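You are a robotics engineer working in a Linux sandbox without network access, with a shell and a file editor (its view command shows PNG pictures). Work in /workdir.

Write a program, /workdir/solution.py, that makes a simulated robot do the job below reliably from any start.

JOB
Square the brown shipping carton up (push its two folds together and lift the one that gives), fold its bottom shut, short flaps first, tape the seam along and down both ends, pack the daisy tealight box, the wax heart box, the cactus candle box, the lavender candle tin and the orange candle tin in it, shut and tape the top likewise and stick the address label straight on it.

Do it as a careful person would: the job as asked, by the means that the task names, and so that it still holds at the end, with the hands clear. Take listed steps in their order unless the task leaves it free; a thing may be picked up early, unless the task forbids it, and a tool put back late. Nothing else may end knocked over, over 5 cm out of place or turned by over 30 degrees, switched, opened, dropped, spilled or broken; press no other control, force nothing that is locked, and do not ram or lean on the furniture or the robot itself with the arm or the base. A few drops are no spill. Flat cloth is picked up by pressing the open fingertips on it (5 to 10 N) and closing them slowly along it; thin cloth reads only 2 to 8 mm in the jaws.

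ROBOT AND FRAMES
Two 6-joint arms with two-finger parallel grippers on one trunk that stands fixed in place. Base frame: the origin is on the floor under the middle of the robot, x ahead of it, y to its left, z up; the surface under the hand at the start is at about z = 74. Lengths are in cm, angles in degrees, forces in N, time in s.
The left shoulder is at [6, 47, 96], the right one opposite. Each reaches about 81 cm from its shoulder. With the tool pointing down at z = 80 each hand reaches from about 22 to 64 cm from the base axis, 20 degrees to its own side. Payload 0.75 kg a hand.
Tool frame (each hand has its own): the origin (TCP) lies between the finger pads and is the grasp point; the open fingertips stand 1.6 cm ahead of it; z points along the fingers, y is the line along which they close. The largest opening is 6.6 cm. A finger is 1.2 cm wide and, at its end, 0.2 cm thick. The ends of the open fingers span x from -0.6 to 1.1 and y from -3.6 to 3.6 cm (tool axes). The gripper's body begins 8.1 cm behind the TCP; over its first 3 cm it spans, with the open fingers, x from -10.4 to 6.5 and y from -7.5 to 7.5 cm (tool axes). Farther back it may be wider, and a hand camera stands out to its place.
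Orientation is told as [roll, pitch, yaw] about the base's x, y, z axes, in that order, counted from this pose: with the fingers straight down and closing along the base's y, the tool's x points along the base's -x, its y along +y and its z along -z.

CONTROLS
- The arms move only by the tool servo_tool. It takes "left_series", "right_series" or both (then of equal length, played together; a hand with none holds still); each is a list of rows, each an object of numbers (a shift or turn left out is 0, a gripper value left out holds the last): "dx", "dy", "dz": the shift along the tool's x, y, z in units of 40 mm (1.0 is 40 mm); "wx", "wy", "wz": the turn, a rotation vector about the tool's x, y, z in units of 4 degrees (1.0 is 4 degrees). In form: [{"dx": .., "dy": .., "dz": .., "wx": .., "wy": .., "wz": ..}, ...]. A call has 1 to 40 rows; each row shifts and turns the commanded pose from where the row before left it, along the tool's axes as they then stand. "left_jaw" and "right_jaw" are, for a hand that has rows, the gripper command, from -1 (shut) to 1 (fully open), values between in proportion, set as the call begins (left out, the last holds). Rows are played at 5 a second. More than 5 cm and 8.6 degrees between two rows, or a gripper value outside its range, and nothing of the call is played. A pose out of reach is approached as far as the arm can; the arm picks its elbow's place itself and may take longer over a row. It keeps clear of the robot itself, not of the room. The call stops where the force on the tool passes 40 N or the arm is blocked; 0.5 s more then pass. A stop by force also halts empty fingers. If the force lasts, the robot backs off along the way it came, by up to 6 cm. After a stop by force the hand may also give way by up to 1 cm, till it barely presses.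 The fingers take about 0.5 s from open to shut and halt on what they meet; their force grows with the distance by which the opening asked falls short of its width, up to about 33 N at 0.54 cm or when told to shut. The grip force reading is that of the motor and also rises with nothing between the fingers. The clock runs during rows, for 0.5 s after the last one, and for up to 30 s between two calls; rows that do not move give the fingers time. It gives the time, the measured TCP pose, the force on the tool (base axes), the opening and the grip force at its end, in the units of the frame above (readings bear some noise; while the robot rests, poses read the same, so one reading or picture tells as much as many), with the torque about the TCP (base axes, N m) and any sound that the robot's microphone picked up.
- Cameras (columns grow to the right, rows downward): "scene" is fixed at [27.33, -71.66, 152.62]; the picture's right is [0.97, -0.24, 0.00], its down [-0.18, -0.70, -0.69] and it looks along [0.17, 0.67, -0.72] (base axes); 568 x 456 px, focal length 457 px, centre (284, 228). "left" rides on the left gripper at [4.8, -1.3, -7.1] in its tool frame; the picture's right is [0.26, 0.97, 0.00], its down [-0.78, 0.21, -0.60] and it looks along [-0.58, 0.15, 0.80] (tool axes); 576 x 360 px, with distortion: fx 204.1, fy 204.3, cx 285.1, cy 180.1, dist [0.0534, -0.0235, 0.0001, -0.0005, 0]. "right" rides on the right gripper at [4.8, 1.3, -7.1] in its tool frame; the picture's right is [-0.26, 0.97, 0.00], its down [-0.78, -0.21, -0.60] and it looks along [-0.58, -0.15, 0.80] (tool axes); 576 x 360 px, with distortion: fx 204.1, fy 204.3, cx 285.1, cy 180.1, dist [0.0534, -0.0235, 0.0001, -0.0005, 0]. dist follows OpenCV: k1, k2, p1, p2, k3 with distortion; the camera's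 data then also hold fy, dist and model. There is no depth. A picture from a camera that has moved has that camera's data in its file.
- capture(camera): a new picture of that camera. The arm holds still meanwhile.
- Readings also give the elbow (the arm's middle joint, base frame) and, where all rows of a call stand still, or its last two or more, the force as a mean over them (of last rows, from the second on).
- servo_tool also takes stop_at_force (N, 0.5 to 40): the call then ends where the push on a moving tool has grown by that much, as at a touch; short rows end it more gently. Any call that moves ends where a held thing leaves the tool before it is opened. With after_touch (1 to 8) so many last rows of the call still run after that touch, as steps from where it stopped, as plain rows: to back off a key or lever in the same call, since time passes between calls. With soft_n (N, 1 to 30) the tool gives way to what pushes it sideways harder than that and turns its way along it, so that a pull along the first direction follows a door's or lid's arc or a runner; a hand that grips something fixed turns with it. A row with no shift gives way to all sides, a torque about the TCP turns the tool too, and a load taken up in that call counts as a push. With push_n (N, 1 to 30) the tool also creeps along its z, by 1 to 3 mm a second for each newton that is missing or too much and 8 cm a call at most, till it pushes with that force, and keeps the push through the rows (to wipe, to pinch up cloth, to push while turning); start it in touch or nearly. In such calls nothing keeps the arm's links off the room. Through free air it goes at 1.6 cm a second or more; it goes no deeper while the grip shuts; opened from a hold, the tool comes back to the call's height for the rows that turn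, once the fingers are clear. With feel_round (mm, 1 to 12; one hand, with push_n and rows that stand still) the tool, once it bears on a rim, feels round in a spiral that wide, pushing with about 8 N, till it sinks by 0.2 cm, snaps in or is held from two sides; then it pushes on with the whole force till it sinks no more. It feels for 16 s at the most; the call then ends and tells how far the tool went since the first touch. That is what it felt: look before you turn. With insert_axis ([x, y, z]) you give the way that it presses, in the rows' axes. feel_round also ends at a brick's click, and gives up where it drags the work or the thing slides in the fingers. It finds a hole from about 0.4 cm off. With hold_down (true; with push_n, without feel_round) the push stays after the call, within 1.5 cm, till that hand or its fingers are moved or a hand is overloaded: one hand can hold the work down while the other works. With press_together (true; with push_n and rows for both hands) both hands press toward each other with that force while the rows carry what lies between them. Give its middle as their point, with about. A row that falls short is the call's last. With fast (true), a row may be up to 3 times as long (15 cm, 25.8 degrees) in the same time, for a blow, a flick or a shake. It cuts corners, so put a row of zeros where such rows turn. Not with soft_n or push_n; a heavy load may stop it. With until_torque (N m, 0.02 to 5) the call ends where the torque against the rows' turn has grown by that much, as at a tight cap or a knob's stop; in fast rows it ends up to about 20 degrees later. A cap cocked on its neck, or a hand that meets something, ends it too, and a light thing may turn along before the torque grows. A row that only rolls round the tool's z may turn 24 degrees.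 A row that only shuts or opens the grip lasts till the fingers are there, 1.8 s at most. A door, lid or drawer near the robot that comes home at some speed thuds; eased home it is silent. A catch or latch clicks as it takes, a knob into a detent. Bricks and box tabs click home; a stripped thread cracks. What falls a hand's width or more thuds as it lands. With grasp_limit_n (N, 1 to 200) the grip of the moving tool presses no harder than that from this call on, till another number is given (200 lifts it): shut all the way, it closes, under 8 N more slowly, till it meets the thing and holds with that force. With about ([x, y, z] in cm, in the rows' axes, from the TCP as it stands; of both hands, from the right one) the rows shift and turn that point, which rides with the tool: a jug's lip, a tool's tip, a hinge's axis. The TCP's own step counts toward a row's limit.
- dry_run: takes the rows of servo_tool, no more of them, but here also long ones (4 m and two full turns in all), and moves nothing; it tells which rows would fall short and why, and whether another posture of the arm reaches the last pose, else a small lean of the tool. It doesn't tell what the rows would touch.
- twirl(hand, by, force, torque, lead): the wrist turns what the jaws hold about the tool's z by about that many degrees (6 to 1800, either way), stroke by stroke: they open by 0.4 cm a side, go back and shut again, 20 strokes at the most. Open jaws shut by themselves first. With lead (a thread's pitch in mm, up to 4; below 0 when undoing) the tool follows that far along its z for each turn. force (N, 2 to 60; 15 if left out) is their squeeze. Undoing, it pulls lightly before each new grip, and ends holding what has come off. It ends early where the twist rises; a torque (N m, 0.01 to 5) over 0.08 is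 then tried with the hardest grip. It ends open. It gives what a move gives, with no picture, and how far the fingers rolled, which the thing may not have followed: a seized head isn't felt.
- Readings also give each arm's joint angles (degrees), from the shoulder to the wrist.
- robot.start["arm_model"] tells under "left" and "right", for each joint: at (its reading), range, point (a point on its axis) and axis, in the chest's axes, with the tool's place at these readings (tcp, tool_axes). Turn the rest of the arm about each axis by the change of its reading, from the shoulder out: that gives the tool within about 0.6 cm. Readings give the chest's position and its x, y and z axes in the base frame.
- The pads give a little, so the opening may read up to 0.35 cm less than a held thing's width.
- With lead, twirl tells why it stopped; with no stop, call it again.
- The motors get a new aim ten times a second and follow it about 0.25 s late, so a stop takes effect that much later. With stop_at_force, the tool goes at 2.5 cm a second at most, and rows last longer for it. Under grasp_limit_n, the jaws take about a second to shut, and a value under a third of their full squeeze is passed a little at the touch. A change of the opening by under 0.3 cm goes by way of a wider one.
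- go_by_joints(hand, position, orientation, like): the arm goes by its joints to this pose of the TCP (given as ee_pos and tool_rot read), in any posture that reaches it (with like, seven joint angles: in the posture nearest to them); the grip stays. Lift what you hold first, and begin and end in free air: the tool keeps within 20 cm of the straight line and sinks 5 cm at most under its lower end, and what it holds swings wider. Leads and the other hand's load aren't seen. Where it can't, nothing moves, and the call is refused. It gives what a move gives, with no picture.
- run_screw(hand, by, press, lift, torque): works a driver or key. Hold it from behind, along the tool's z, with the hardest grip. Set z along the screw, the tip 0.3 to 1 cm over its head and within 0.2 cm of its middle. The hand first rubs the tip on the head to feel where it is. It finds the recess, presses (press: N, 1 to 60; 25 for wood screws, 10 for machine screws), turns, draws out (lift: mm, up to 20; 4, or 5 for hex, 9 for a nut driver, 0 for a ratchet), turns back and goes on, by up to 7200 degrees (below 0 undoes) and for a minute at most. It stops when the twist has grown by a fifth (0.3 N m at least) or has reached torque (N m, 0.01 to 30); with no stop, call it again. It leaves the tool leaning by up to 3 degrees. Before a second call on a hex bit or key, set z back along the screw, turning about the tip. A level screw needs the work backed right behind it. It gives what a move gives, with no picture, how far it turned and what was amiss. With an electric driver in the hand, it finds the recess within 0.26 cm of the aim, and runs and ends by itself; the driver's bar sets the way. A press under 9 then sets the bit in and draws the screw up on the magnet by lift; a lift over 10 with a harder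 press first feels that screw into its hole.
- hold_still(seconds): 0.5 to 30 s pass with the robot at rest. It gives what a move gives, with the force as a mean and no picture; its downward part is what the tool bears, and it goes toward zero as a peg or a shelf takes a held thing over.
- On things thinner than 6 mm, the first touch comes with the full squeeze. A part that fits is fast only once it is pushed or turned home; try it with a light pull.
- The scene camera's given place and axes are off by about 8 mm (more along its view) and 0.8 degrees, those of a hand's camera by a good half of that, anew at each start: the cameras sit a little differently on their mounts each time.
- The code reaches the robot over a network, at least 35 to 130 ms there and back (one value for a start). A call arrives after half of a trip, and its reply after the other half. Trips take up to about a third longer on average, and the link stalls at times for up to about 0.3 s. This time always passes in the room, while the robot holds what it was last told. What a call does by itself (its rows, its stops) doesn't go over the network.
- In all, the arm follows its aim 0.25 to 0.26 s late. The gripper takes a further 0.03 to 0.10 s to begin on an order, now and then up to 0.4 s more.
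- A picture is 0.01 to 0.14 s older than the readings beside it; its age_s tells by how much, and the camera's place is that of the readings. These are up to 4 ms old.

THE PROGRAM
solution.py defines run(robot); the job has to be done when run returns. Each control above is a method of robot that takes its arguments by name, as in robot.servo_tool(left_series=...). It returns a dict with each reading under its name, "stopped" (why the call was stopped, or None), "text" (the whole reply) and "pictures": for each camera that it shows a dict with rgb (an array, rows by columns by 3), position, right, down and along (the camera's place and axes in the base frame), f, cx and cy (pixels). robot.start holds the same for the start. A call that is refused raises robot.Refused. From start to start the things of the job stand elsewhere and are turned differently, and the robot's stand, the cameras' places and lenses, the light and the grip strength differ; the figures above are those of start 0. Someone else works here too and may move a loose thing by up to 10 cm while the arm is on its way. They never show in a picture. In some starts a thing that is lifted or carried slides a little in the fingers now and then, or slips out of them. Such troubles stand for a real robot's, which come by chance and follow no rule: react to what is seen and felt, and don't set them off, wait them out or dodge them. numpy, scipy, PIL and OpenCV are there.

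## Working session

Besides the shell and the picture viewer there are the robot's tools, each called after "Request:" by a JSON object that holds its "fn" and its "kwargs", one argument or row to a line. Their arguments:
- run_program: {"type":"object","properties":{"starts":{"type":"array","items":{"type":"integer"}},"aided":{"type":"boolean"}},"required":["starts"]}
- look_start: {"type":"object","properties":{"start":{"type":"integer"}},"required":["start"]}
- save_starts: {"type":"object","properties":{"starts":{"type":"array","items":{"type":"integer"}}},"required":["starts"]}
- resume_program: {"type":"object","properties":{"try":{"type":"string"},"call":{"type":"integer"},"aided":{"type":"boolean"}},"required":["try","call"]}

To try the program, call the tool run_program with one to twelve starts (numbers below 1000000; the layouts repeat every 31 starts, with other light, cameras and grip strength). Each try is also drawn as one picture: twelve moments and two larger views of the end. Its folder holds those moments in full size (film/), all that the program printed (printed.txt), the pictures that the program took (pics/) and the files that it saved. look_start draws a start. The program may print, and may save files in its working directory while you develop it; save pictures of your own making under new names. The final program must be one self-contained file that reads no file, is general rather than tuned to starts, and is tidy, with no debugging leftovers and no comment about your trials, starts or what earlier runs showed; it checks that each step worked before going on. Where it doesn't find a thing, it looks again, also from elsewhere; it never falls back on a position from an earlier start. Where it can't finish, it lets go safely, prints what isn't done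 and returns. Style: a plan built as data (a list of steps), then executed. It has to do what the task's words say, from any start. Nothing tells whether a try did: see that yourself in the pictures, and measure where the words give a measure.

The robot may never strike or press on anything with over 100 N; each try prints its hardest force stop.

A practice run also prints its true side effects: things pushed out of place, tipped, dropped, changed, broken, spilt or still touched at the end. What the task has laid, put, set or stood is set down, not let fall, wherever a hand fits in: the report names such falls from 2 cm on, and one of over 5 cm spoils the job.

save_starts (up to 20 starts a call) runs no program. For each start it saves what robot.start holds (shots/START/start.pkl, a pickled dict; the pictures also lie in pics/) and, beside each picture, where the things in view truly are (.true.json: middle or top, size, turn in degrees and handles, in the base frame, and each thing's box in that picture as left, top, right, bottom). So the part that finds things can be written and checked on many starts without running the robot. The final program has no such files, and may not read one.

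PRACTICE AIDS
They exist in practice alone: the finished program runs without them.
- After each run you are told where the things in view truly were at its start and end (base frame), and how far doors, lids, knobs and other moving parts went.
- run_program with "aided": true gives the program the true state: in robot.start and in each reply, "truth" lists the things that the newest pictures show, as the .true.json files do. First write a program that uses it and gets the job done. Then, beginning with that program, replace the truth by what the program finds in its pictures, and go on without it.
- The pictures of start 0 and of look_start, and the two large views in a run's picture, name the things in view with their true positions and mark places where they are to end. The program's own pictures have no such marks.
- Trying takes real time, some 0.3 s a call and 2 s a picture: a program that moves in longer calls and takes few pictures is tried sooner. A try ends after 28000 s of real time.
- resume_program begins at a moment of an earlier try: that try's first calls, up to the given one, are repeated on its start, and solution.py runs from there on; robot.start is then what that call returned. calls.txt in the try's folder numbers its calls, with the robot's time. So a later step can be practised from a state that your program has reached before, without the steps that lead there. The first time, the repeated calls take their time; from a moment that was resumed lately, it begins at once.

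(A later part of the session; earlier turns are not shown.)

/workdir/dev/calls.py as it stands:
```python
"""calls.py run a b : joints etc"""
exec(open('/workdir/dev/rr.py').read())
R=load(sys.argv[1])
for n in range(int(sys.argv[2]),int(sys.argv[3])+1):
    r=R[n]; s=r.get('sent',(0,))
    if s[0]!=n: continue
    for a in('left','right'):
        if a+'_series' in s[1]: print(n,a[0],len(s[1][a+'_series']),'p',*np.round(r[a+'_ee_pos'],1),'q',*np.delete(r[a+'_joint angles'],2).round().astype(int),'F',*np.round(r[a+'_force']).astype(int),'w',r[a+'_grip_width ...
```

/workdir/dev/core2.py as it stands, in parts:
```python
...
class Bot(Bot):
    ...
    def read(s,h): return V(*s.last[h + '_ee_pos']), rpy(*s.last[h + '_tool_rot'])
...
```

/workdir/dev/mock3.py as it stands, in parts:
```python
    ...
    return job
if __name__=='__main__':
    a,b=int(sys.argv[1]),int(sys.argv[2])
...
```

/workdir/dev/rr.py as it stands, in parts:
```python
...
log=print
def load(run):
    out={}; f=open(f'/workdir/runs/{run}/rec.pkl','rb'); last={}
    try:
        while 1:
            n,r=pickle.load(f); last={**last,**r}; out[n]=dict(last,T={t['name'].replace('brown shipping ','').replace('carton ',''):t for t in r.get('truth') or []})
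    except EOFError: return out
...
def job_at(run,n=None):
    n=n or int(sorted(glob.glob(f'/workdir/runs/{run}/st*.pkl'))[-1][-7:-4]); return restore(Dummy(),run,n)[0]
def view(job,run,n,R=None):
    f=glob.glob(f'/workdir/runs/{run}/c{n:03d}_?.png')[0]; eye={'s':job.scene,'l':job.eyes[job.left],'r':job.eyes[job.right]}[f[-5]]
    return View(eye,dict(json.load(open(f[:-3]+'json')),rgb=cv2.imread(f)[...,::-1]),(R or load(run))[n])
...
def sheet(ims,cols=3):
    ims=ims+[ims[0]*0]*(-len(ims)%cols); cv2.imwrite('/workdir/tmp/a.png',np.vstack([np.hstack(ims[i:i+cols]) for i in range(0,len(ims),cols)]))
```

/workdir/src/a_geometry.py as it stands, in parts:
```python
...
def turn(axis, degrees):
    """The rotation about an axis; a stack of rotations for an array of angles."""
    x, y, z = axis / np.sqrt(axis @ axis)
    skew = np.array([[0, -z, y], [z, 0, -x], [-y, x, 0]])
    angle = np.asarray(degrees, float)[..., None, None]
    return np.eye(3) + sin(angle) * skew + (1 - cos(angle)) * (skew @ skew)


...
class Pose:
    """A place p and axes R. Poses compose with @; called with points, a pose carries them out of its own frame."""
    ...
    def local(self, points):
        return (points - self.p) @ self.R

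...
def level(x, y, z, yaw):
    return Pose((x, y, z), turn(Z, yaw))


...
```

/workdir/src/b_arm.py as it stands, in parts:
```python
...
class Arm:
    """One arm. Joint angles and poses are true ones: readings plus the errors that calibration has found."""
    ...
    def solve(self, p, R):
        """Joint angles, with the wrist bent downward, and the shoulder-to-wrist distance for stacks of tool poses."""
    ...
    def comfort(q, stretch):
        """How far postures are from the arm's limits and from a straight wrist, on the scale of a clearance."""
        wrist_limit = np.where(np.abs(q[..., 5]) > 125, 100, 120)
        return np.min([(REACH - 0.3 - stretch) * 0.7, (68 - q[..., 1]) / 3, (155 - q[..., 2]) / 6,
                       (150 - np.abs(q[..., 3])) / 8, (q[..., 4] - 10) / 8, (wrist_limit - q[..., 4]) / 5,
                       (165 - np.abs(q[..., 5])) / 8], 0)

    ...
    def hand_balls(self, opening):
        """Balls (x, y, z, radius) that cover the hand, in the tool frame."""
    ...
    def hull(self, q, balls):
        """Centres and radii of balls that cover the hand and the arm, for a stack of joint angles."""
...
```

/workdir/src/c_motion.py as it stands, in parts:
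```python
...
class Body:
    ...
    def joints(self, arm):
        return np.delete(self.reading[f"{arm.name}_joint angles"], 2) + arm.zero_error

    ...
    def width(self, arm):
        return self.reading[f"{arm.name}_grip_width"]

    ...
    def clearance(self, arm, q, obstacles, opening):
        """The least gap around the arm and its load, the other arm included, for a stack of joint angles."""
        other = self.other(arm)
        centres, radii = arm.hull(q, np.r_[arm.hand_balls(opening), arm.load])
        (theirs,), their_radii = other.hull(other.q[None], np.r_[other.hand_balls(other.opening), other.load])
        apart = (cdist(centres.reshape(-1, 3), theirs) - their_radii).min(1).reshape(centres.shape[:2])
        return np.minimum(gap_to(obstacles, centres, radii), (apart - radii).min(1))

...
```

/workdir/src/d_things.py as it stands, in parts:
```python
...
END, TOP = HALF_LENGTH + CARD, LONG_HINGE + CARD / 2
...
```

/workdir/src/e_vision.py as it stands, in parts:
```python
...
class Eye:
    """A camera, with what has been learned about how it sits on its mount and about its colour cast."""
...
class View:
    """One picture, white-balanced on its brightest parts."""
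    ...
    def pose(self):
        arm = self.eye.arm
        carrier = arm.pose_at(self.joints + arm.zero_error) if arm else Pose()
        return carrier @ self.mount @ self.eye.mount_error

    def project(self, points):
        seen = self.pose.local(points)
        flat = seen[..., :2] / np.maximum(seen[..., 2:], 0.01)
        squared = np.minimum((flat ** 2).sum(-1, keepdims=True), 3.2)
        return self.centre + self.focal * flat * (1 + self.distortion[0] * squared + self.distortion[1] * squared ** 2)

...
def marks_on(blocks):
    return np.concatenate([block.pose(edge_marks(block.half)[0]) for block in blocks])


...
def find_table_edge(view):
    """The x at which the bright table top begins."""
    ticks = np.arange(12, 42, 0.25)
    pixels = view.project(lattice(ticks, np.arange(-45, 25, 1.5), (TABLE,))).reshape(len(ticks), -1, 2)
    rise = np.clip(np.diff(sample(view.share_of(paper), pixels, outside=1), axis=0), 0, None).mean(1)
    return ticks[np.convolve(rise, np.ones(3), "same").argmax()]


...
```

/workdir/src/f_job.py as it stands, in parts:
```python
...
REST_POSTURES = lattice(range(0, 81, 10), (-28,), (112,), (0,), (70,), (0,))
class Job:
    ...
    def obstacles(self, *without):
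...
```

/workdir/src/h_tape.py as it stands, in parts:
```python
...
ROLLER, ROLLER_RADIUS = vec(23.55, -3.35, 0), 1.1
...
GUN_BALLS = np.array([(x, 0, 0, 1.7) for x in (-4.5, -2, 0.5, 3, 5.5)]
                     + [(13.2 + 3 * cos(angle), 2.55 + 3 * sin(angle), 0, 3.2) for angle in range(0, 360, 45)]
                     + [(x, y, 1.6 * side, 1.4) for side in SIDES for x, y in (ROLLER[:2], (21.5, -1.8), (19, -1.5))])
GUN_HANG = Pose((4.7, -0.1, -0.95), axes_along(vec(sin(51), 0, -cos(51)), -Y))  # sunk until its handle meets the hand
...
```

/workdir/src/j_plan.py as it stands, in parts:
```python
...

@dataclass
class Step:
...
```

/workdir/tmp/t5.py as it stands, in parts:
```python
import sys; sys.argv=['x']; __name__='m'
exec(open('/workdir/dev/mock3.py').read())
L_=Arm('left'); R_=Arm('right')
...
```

View /workdir/tmp/a.png

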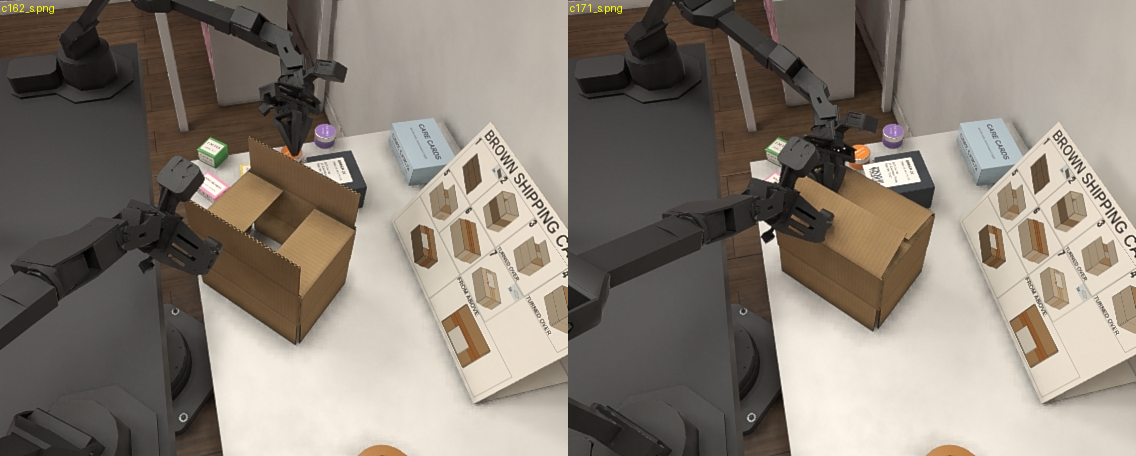

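```bash
cd /workdir && for s in 063_start21 063_start22 063_start29 062_start0; do echo "## $s"; sed -n '/top.s short/,$p' runs/$s/log.txt | grep -a "short over\|long before\|long shut\|straddled" | sed 's/  */ /g; s/\[ /[/g; s/ \]/]/g; s/-0\([], ]\)/0\1/g; s/\.\([] ]\)/\1/g; s/tilt 90//; s/B:[^ ]*//' | cut -c1-150 | head -7; done; python3 dev/calls.py 063_start22 122 127
```

```text
## 063_start21
#625 short over 0.5 [144 140] d=[-0.2 -0 -0] dyaw=0  lW 90 rW 90  T:142,139,-49,? lag [0.1 0.1 -0.3] [0.2 0.4 -0.1]
#639 long before 5: 14 d=[-0.3 -0.1 -0] dyaw=-1  lW 90 rW 90  T:85,84,13,17 lag [0.5 0.4 0.2] [-0.1 -0.1 -0.3]
#640 long before 9: 23 d=[-0.3 -0 -0] dyaw=0  lW 90 rW 90  T:85,84,26,23 lag [-1 -0.3 0] [0.3 0.2 -0.1]
#641 long before 12: 37 d=[-0.1 0.2 -0] dyaw=0  lW 90 rW 90  T:86,86,39,35 lag [-2.1 -0.8 -0.1] [0.3 0.3 -0.3]
#644 long shut d=[-0.1 0.2 -0] dyaw=0  lW 90 rW 90  T:90,90,90,90 lag [-0.4 -0.2 0] [0.3 0.3 0.1]
#649 straddled d=[-0.1 0.2 -0] dyaw=0  lW 90 rW 90  T:90,90,90,90 lag [0.1 0.2 -0.1] [0 0 0]
#725 long before 5: 18 d=[-0.2 -0.1 -0] dyaw=0  lW 90 rW 90  T:90,90,90,90 lag [-0.1 0.2 -1.1] [0 0.1 -0.2]
## 063_start22
#601 short over 0.4 [143 141] d=[-0.5 -0.2 -0] dyaw=0  lW 89 rW 89  T:141,140,?,? lag [0.2 0.1 -0.2] [0.2 0.1 -0]
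#615 long before 5: 14 d=[-0.4 -0.1 -0] dyaw=0  lW 89 rW 89  T:85,84,11,17 lag [0.5 0.5 0.2] [-0.3 0.1 -0.2]
#616 long before 9: 23 d=[-0.4 -0.1 -0] dyaw=0  lW 89 rW 89  T:86,85,26,21 lag [-1.2 -0.4 0] [-0 0.3 -0.1]
#617 long before 12: 36 d=[-0.5 -0.2 -0] dyaw=0  lW 90 rW 90  T:87,86,40,31 lag [-2.6 -1.1 0.3] [0.1 0.3 -0.2]
#620 long shut d=[-0.5 -0.2 -0] dyaw=0  lW 90 rW 90  T:90,90,90,90 lag [-0.3 -0.1 -0.1] [-0 0.2 0.1]
#625 straddled d=[-0.5 -0.2 -0] dyaw=0  lW 90 rW 90  T:90,90,90,90 lag [0.1 0.2 -0.2] [0 0 0]
#677 long before 5: 19 d=[-0.2 -0.2 -0] dyaw=1  lW 90 rW 90  T:90,90,90,90 lag [-0.3 0.3 -1.6] [-0.1 0.2 0.5]
## 063_start29
#514 short over 0.7 [141 141] d=[0.4 0.3 -0] dyaw=0  lW 91 rW 91  T:141,139,?,? lag [0.3 0.1 -0.1] [0.1 0.3 -0.2]
#528 long before 5: 13 d=[0.3 0.3 -0] dyaw=0  lW 91 rW 91  T:85,84,12,17 lag [0.5 0.7 0.3] [-0.2 0 -0.3]
#529 long before 9: 22 d=[0.6 0.8 -0] dyaw=1  lW 90 rW 90  T:85,84,21,25 lag [-1.1 -0.1 0.3] [0.1 0.3 -0.2]
#530 long before 12: 34 d=[0.6 1 -0] dyaw=0  lW 90 rW 90  T:86,86,36,34 lag [-2.5 -1.1 0.7] [-0 0.4 -0.3]
#533 long shut d=[0.6 1 -0] dyaw=0  lW 90 rW 90  T:90,90,90,90 lag [-0.4 -0 0.1] [-0 0.4 0]
#538 straddled d=[0.6 1 -0] dyaw=0  lW 90 rW 90  T:90,90,90,90 lag [0.6 0.5 -0] [0 0 0]
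#616 long before 5: 18 d=[0.4 0.2 -0] dyaw=1  lW 90 rW 90  T:90,90,90,90 lag [-0.1 0.2 -0.5] [0.1 0 -0.4]
## 062_start0
122 l 10 p 45.2 -8.6 100.8 q 44 45 50 55 52 -24 F 18 -11 1 w 0.29
122 r 10 p 32.4 -20.2 100.9 q 49 -17 127 -11 32 17 F -10 -9 0 w 6.59
123 l 11 p 44.2 -9.0 100.8 q 45 44 50 54 53 -24 F 4 4 -3 w 0.21
123 r 11 p 32.4 -20.1 100.9 q 48 -17 127 -11 32 17 F 1 3 2 w 6.59
124 l 11 p 42.2 -10.3 100.3 q 47 44 50 54 52 -23 F 11 -1 0 w 0.21
124 r 11 p 33.0 -19.6 100.5 q 48 -15 126 -11 31 17 F -12 -9 -2 w 6.59
125 l 10 p 40.3 -11.3 98.9 q 49 45 53 55 51 -25 F 14 -7 2 w 0.37
125 r 10 p 34.0 -18.7 99.6 q 48 -12 124 -10 29 17 F -10 -8 0 w 6.59
126 l 12 p 40.7 -12.5 94.8 q 50 47 57 62 43 -32 F 3 -2 8 w 0.28
126 r 12 p 36.2 -17.0 94.8 q 47 -3 126 -17 17 23 F 1 2 10 w 6.59
127 l 2 p 40.6 -12.5 93.9 q 50 48 57 62 43 -33 F 8 -9 12 w 0.22
127 r 2 p 36.3 -17.0 94.5 q 47 -2 126 -18 18 25 F -1 0 11 w 6.59
```

```bash
cd /workdir && for s in 9 18 21 22 23 29; do echo "## $s"; sed -n '/popped/,/next 6/p' runs/063_start$s/log.txt | grep -a " over\|held\|down\|carry\|state\|carton 0" | sed 's/  */ /g; s/\[ /[/g; s/ \]/]/g; s/-0\([], ]\)/0\1/g; s/\.\([] ]\)/\1/g; s/B:[^ ]*//; s/T:[^ ]*//' | cut -c1-120 | head -9 | awk 'NR!=5'; done
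```

```text
## 9
#150 over d=[-3.8 0.3 8] dyaw=-1 tilt 42 lW 135 rW 135   lag [0.3 0.3 -0.2] [0.4 -0.7 0.6]
 carton 0 [43.6 -26.3] 105 14 [-0 1 0 -1] 0.05 0.9
 state d=[-0.3 0.2 0] dyaw=0 tilt 0 lW 75 rW 75  
 carry [40 -17] [1.1, 0.8, 1.2, 1.5, 0.2] 1.5
#164 held d=[-2.3 -0 0] dyaw=-1 tilt 0 lW 88 rW 88   lag [0.3 0 0.2] [0.1 -0.2 0.6]
#166 down d=[3.7 2.6 0] dyaw=11 tilt 90 lW 61 rW 61   lag [0.5 -0.1 0.5] [-0.6 0.6 -0.1]
 carton 0 [36.8 -17.4] 140 28 [-2 -0 1 -1] 0.07 0.87
 carry [40 -17] [1.5, 1.2, 1.5] 1.5
## 18
#90 over d=[-3.1 -1 7.8] dyaw=-1 tilt 40 lW 135   lag [0.7 0.4 -0.1] [0.4 -0.6 0.1]
 carton 0 [40.4 -16.2] 98 -1 [0 -0 -0 -1] 0.05 0.95
 state d=[0.6 -0.5 0] dyaw=0 tilt 0 lW 90 rW 90  
 carry [40 -17] [1.2, 1.5, 1.0, 1.5, 0.4] 1.5
#104 held d=[0.6 -0.5 0] dyaw=0 tilt 0 lW 90 rW 90   lag [0.1 0.1 -0.1] [-0.1 0.1 0.3]
#106 down d=[0.2 -0.8 0] dyaw=-2 tilt 90 lW 93 rW 93   lag [0.1 0.3 -0.6] [-0.1 0.1 0.3]
 carton 0 [40.1 -16.9] 126 -3 [-0 1 1 -1] 0.04 0.98
 state d=[0.3 -0.7 0] dyaw=1 tilt 90 lW 92 rW 92  
## 21
#119 over d=[-3.5 -0.6 7.9] dyaw=0 tilt 42 lW 135 rW 135   lag [0.3 0.3 -0.4] [0.4 -0.7 0.5]
 carton 0 [45.4 -18.8] 100 -1 [1 -0 1 -1] 0.05 0.94
 state d=[-0.4 -0.1 0] dyaw=-1 tilt 0 lW 92 rW 92  
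 carry [40 -17] [1.1, 1.5, 1.3, 1.5, 0.4] 1.5
#133 held d=[-0.2 -0.1 0] dyaw=-1 tilt 0 lW 90 rW 90   lag [0.2 -0 0.2] [0.1 -0.2 0.3]
#135 down d=[-0.2 0.4 0.2] dyaw=0 tilt 90 lW 90 rW 90   lag [-0 0 -0.2] [0 -0.1 -0.1]
 carton 0 [39.8 -17.3] 130 -1 [-1 -0 0 -0] 0.05 0.92
 state d=[0.2 0 0] dyaw=-1 tilt 90 lW 90 rW 90  
## 22
#76 over d=[-3.3 -1 8.1] dyaw=0 tilt 42 lW 135 rW 135   lag [0.6 0.4 0.2] [0.6 -0.5 -0]
 carton 0 [42 -3.1] 89 -3 [1 0 -1 -3] 0.07 0.91
 state d=[-0.2 -0.4 -0.1] dyaw=-1 tilt 0 lW 92 rW 92  
 carry [40 -17] [1.3, 1.5, 1.2, 1.5, -0.8] 1.5
#90 held d=[0.1 -0.4 -0.1] dyaw=0 tilt 0 lW 90 rW 90   lag [0.2 -0.1 -0.2] [0.3 0 -0.2]
#92 down d=[-0.5 -0.3 0] dyaw=1 tilt 90 lW 89 rW 89   lag [0.3 0.1 -0.1] [0.2 -0.1 0.1]
 carton 0 [40.3 -17.2] 130 2 [-1 2 2 -0] 0.05 0.88
 state d=[-0.3 -0.2 0] dyaw=0 tilt 90 lW 89 rW 89  
## 23
#75 over d=[-3.2 -0.2 7.8] dyaw=0 tilt 41 lW 135   lag [0.1 0.2 -0.3] [0.6 -0.7 -0]
 carton 0 [34.8 -20.5] 105 -3 [1 -1 3 -0] 0.05 0.96
 state d=[0.3 -0.2 0] dyaw=0 tilt 0 lW 93 rW 93  
 carry [40 -17] [1.1, 1.4, 1.2, 1.5, 0.4] 1.5
#89 held d=[0.5 -0.1 0] dyaw=0 tilt 0 lW 91 rW 91   lag [0 -0.1 -0] [0.2 -0 0.2]
#91 down d=[0.2 -0.2 0.2] dyaw=0 tilt 90 lW 90 rW 90   lag [0.1 -0 -0.3] [0.2 0 0.2]
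 carton 0 [40.1 -17] 129 0 [-0 0 1 -0] 0.05 0.97
 state d=[0.2 -0.1 0] dyaw=0 tilt 90 lW 90 rW 90  
## 29
#75 over d=[-3.7 -0 7.6] dyaw=0 tilt 40 lW 135 rW 135   lag [0.5 0.2 -0.2] [0.8 -0.9 0.3]
 carton 0 [45 -15.5] 107 4 [0 1 2 -3] 0.05 0.97
 state d=[0.2 0.5 0] dyaw=0 tilt 0 lW 86 rW 86  
 carry [40 -17] [1.2, 1.3, 1.4, 1.5, 0.3] 1.5
#89 held d=[-0.3 0.4 0] dyaw=0 tilt 0 lW 91 rW 91   lag [0.3 0.1 -0.5] [0.2 0.1 0.5]
#91 down d=[0.3 0.1 0.2] dyaw=-2 tilt 90 lW 92 rW 92   lag [0.3 -0 -0.3] [0.1 -0.1 0.1]
 carton 0 [40.3 -16.8] 127 -3 [-1 -0 -0 1] 0.05 0.84
 state d=[0.3 0.5 0] dyaw=0 tilt 90 lW 93 rW 93  
```

```bash
cd /workdir && grep -a -h "TEXT" runs/063_*/log.txt | grep -a -v "passed its limit" | cut -c1-330 | head -6; n=$(grep -a "TEXT.*other arm" runs/063_start22/log.txt | head -1 | awk '{print $2}'); python3 dev/calls.py 063_start22 $((n-2)) $n; python3 - $n <<'E'
exec(open('/workdir/dev/rr.py').read())
n=int(sys.argv[1]);R=load('063_start22'); job=job_at('063_start22',291); b=job.body
b.reading=R[n]
for a in b.arms: a.q=b.joints(a); a.opening=b.width(a)
(c1,),r1=b.left.hull(b.left.q[None],b.left.hand_balls(b.left.opening)); (c2,),r2=b.right.hull(b.right.q[None],b.right.hand_balls(b.right.opening))
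D=cdist(c1,c2)-r1[:,None]-r2; i,j=np.unravel_index(D.argmin(),D.shape); print(D.min(),b.left.pose.local(c1[i]),b.right.pose.local(c2[j]),[ (a.zero_error.round(1),a.base_error.round(1)) for a in b.arms])
E
```

```text
  TEXT 694 ['heard: thud']
  TEXT 293 ['right hand out of reach, approached as far as the arm can: row 33 (row 33: the arm would meet the other arm; short by 0.6 cm and 2.0 degrees)']
  TEXT 302 ['heard: thud']
  TEXT 579 ['right hand out of reach, approached as far as the arm can: row 23 (row 23: the arm is stretched; short by 2.9 cm and 3.0 degrees)']
  TEXT 584 ['heard: thud, thud']
292 l 25 p 42.5 -10.7 91.2 q 62 52 44 -17 51 126 F 2 -3 3 w 0.28
293 r 37 p 32.8 -18.8 96.4 q 50 16 88 -6 88 -129 F 1 1 4 w 0.21
1.3723298823589645 [ -0.  -0. -13.] [ 2.  -6.  -9.3] [(array([ 0. , -0.2,  0.1,  1. ,  1.4,  2.2]), array([0.3, 0.5, 0.1])), (array([ 0.4, -0.1,  0.4, -0.1, -1.1, -1.2]), array([-0.4,  0.1,  0.3]))]
```

```bash
cd /workdir && python3 - <<'E'
exec(open('/workdir/dev/rr.py').read())
A=Arm('right')
def pose_for(C,x,z,facing,lean,bias):
    outward=C.R@turn(Y,facing)[:,2]
    axes=C.R@turn(Y,lean)@turn(X,-bias)@np.c_[-Z,-X,Y]
    gun=Pose(C(x,-0.4,z)+1.1*outward-axes@ROLLER,axes); return gun@GUN_HANG
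print((turn(X,-3)@np.c_[-Z,-X,Y])[:,0])
for name,h in(('bottom',87.55),('top',79.3)):
  for bias in(0,4):
    C=level(40,-17,h,129); print(name,bias)
    for pt in[(-END-2.5,2,-90,-55),(-END-1.5,.6,-90,-58),(-END-1.5,.6,-90,-64),(-END-1.5,.6,-90,-70),(-END,4.3,-90,-64),(-11.6,TOP,0,-20),(0,TOP,0,-18),(10.5,TOP,0,-15),(11.5,TOP,0,20),(END+.4,3.8,90,60),(END+.3,2.6,90,72),(END,0,90,72),(END+2,.5,90,38)]:
        P=pose_for(C,*pt,bias); q,s=A.solve(P.p,P.R); print('  ',np.round(pt,1),q.round().astype(int),s.round(1),A.comfort(q,s).round(1))
E
```

```text
[ 0.   -0.05 -1.  ]
bottom 0
   [-14.8   2.  -90.  -55. ] [-13  47  53  63  92 -36] 56.7 2.0
   [-13.8   0.6 -90.  -58. ] [-13  49  56  64  92 -38] 56.1 2.4
   [-13.8   0.6 -90.  -64. ] [-14  54  52  68  95 -36] 56.9 1.8
   [-13.8   0.6 -90.  -70. ] [-15  60  47  71  97 -33] 57.6 1.3
   [-12.4   4.3 -90.  -64. ] [-13  49  56  68  94 -34] 56.1 2.4
   [-11.6   5.2   0.  -20. ] [  3  12  76  38  71 -35] 51.1 5.9
   [  0.    5.2   0.  -18. ] [ 20   0  91  31  58 -22] 46.6 6.0
   [ 10.5   5.2   0.  -15. ] [40 -4 94 15 51  1] 45.6 5.1
   [11.5  5.2  0.  20. ] [ 72   9  76 -37  72  30] 51.3 5.8
   [12.8  3.8 90.  60. ] [ 91  46  47 -67  97  26] 57.7 1.3
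   [12.6  2.6 90.  72. ] [ 93  58  39 -74 102  21] 58.9 0.4
   [12.4  0.  90.  72. ] [ 93  58  43 -74 100  25] 58.3 0.8
   [14.4  0.5 90.  38. ] [ 86  29  66 -52  82  39] 53.9 3.9
bottom 4
   [-14.8   2.  -90.  -55. ] [-15  43  63  65  88 -41] 54.6 3.4
   [-13.8   0.6 -90.  -58. ] [-15  44  65  67  88 -43] 54.0 3.8
   [-13.8   0.6 -90.  -64. ] [-16  50  62  70  91 -41] 54.8 3.3
   [-13.8   0.6 -90.  -70. ] [-16  55  58  73  94 -39] 55.6 2.8
   [-12.4   4.3 -90.  -64. ] [-15  44  65  70  91 -39] 54.0 3.8
   [-11.6   5.2   0.  -20. ] [  2   8  84  42  66 -39] 48.9 7.0
   [  0.    5.2   0.  -18. ] [ 19  -4  97  34  53 -25] 44.3 5.4
   [ 10.5   5.2   0.  -15. ] [ 40  -8 100  15  45   1] 43.2 4.3
   [11.5  5.2  0.  20. ] [ 74   5  83 -40  67  34] 49.1 7.1
   [12.8  3.8 90.  60. ] [ 93  40  58 -68  93  31] 55.6 2.7
   [12.6  2.6 90.  72. ] [ 95  51  52 -75  98  28] 56.8 1.9
   [12.4  0.  90.  72. ] [ 95  52  55 -74  97  32] 56.3 2.3
   [14.4  0.5 90.  38. ] [ 87  24  74 -56  78  43] 51.7 5.4
top 0
   [-14.8   2.  -90.  -55. ] [-13  53  57  63  87 -46] 55.8 2.6
   [-13.8   0.6 -90.  -58. ] [-13  56  58  64  87 -47] 55.6 2.7
   [-13.8   0.6 -90.  -64. ] [-14  63  52  67  91 -44] 56.9 1.8
   [-13.8   0.6 -90.  -70. ] [-15  70  44  71  95 -40] 58.1 -0.5
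   [-12.4   4.3 -90.  -64. ] [-13  56  58  68  91 -43] 55.5 2.8
   [-11.6   5.2   0.  -20. ] [  3  13  90  43  59 -46] 46.8 6.1
   [  0.    5.2   0.  -18. ] [ 20   2 104  37  45 -33] 41.9 4.4
   [ 10.5   5.2   0.  -15. ] [ 40  -2 107  19  36  -6] 40.6 3.2
   [11.5  5.2  0.  20. ] [ 72  10  90 -41  59  41] 46.7 6.2
   [12.8  3.8 90.  60. ] [ 91  49  56 -66  92  38] 56.0 2.4
   [12.6  2.6 90.  72. ] [ 93  64  43 -73  99  31] 58.4 0.8
   [12.4  0.  90.  72. ] [ 93  66  44 -72  98  34] 58.2 0.8
   [14.4  0.5 90.  38. ] [ 86  32  76 -55  74  50] 51.2 5.8
top 4
   [-14.8   2.  -90.  -55. ] [-15  49  66  65  84 -51] 53.7 4.0
   [-13.8   0.6 -90.  -58. ] [-15  52  67  67  84 -52] 53.6 4.2
   [-13.8   0.6 -90.  -64. ] [-16  58  62  70  88 -49] 54.9 3.2
   [-13.8   0.6 -90.  -70. ] [-16  65  56  72  91 -46] 56.1 1.1
   [-12.4   4.3 -90.  -64. ] [-15  52  67  70  87 -48] 53.5 4.2
   [-11.6   5.2   0.  -20. ] [  2  10  96  48  55 -52] 44.6 5.7
   [  0.    5.2   0.  -18. ] [ 19  -1 110  43  41 -39] 39.5 3.8
   [ 10.5   5.2   0.  -15. ] [ 40  -5 113  21  29  -7] 38.1 2.4
   [11.5  5.2  0.  20. ] [ 74   6  97 -46  55  47] 44.4 5.7
   [12.8  3.8 90.  60. ] [ 93  45  65 -68  88  43] 54.0 3.9
   [12.6  2.6 90.  72. ] [ 95  58  55 -74  95  37] 56.3 2.2
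   [12.4  0.  90.  72. ] [ 95  60  55 -73  94  40] 56.1 2.4
   [14.4  0.5 90.  38. ] [ 87  29  83 -59  71  55] 49.1 7.3
```

```bash
cd /workdir && python3 - <<'E'
import sys; sys.argv=['x']
__name__='m'
exec(open('/workdir/dev/mock3.py').read().replace("@dataclass","@dataclass")) if 0 else None
__name__='__main__'
exec(open('/workdir/dev/rr.py').read())
job=job_at('063_start21',649); A=job.right; b=job.body; job.left.q=REST_POSTURES[0]; job.held[A]=job.gun
A.load=np.c_[GUN_HANG.local(GUN_BALLS[:, :3]), GUN_BALLS[:, 3]]; A.zero_error*=0; A.base_error*=0
def pose_for(C,x,z,facing,lean,bias):
    outward=C.R@turn(Y,facing)[:,2]
    axes=C.R@turn(Y,lean)@turn(X,-bias)@np.c_[-Z,-X,Y]
    gun=Pose(C(x,-0.4,z)+1.1*outward-axes@ROLLER,axes); return gun@GUN_HANG
for edge in(17,22,30):
  job.edge=edge; C=level(40,-17,79.3,129); print(edge)
  for pt in[(-END-2.5,2,-90,-55),(-END-1.5,.6,-90,-58),(-END-1.5,.6,-90,-62),(END,2.6,90,72),(END,0.3,90,72),(END,0.3,90,68),(END,0.3,90,64)][:7 if edge==17 else 3]:
        P=pose_for(C,*pt,3.5); q,s=A.solve(P.p,P.R); print('  ',np.round(pt,1),P.p.round(),[float(b.clearance(A,q[None],[o],2.1)[0].round(1)) for o in job.obstacles()[:5]])
E
```

```text
17
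   [-14.8   2.  -90.  -55. ] [ 61. -43.  89.] [2.2, 7.0, -2.3, 0.3, 7.0]
   [-13.8   0.6 -90.  -58. ] [ 61. -42.  87.] [0.2, 7.0, -2.8, -0.1, 7.0]
   [-13.8   0.6 -90.  -62. ] [ 61. -43.  86.] [-0.5, 7.0, -3.1, -0.9, 7.0]
   [12.4  2.6 90.  72. ] [21.  7. 91.] [6.5, 1.8, 7.0, 7.0, 7.0]
   [12.4  0.3 90.  72. ] [21.  7. 89.] [4.2, -0.5, 7.0, 7.0, 7.0]
   [12.4  0.3 90.  68. ] [21.  6. 90.] [4.2, 1.2, 7.0, 7.0, 7.0]
   [12.4  0.3 90.  64. ] [22.  6. 91.] [4.2, 2.8, 7.0, 7.0, 7.0]
22
   [-14.8   2.  -90.  -55. ] [ 61. -43.  89.] [2.2, 7.0, 2.0, 0.7, 7.0]
   [-13.8   0.6 -90.  -58. ] [ 61. -42.  87.] [0.2, 7.0, 1.6, 0.4, 7.0]
   [-13.8   0.6 -90.  -62. ] [ 61. -43.  86.] [-0.5, 7.0, 1.2, -0.6, 7.0]
30
   [-14.8   2.  -90.  -55. ] [ 61. -43.  89.] [2.2, 7.0, 7.0, 6.9, 7.0]
   [-13.8   0.6 -90.  -58. ] [ 61. -42.  87.] [0.2, 7.0, 7.0, 6.9, 7.0]
   [-13.8   0.6 -90.  -62. ] [ 61. -43.  86.] [-0.5, 7.0, 7.0, 6.1, 7.0]
```

```bash
cd /workdir && python3 - <<'E'
import json,glob,collections
N=collections.Counter()
for s in range(31):
    T=json.load(open(f'shots/{s}/pics/000_scene.true.json')); T=T if isinstance(T,list) else T['things']
    for t in T: N[t['name']]+=1
print([k for k in N if 'carton' not in k])
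E
python3 - <<'E'
exec(open('/workdir/dev/rr.py').read())
o=[]
for s in range(31):
    st=pickle.load(open(f'/workdir/shots/{s}/start.pkl','rb')); o.append((s,float(find_table_edge(View(Eye('scene'),st['pictures']['scene'],st)))))
print(sorted(o,key=lambda t:t[1]))
E
```

```text
['daisy tealight box', 'wax heart box', 'cactus candle box', 'lavender candle tin', 'orange candle tin', 'address label', 'label feeder', 'red tape gun']
[(18, 17.25), (23, 19.5), (22, 23.0), (8, 23.5), (9, 23.5), (7, 23.75), (21, 24.0), (27, 24.25), (11, 24.5), (16, 24.5), (28, 24.5), (15, 24.75), (0, 25.25), (12, 25.25), (25, 25.25), (17, 25.5), (4, 25.75), (6, 25.75), (2, 26.0), (1, 26.75), (20, 26.75), (13, 27.0), (10, 27.75), (19, 28.25), (30, 28.5), (5, 28.75), (24, 29.0), (14, 29.5), (26, 29.75), (3, 30.25), (29, 32.75)]
```

```bash
cd /workdir && grep -a "tape ready" runs/063_start18/log.txt runs/063_start23/log.txt | cut -c1-60; python3 - <<'E'
exec(open('/workdir/dev/rr.py').read())
ims=[]
for run,m in(('063_start18',146),('063_start23',131)):
    job=job_at(run,m); R=load(run); print(job.edge)
    n=int([l for l in open(f'/workdir/runs/{run}/log.txt') if 'tape ready' in l][0].split()[0][1:])
    for k in (sorted(int(f[-9:-6]) for f in glob.glob(f'/workdir/runs/{run}/c*_s.png'))[0],n):
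        v=view(job,run,k,R); im=cv2.imread(glob.glob(f'/workdir/runs/{run}/c{k:03d}_s.png')[0])
        for o,c in zip(job.obstacles()[2:4],((0,0,255),(255,0,0))):
            for p in v.project(marks_on([o])): cv2.circle(im,tuple(np.int32(np.clip(p,-9,999)).tolist()),2,c,-1)
        ims.append(im)
sheet(ims,2)
E
```

```text
runs/063_start18/log.txt:#161 tape ready est [-14.9  -0.4   
runs/063_start18/log.txt:#217 tape ready est [-15.   -0.2   
runs/063_start18/log.txt:#273 tape ready est [-15.1  -0.4   
runs/063_start18/log.txt:#334 tape ready est [-14.9  -0.5   
runs/063_start23/log.txt:#144 tape ready est [-14.9  -0.3   
runs/063_start23/log.txt:#202 tape ready est [-15.   -0.3   
runs/063_start23/log.txt:#275 tape ready est [-14.9  -0.4   
19.25
19.75
```

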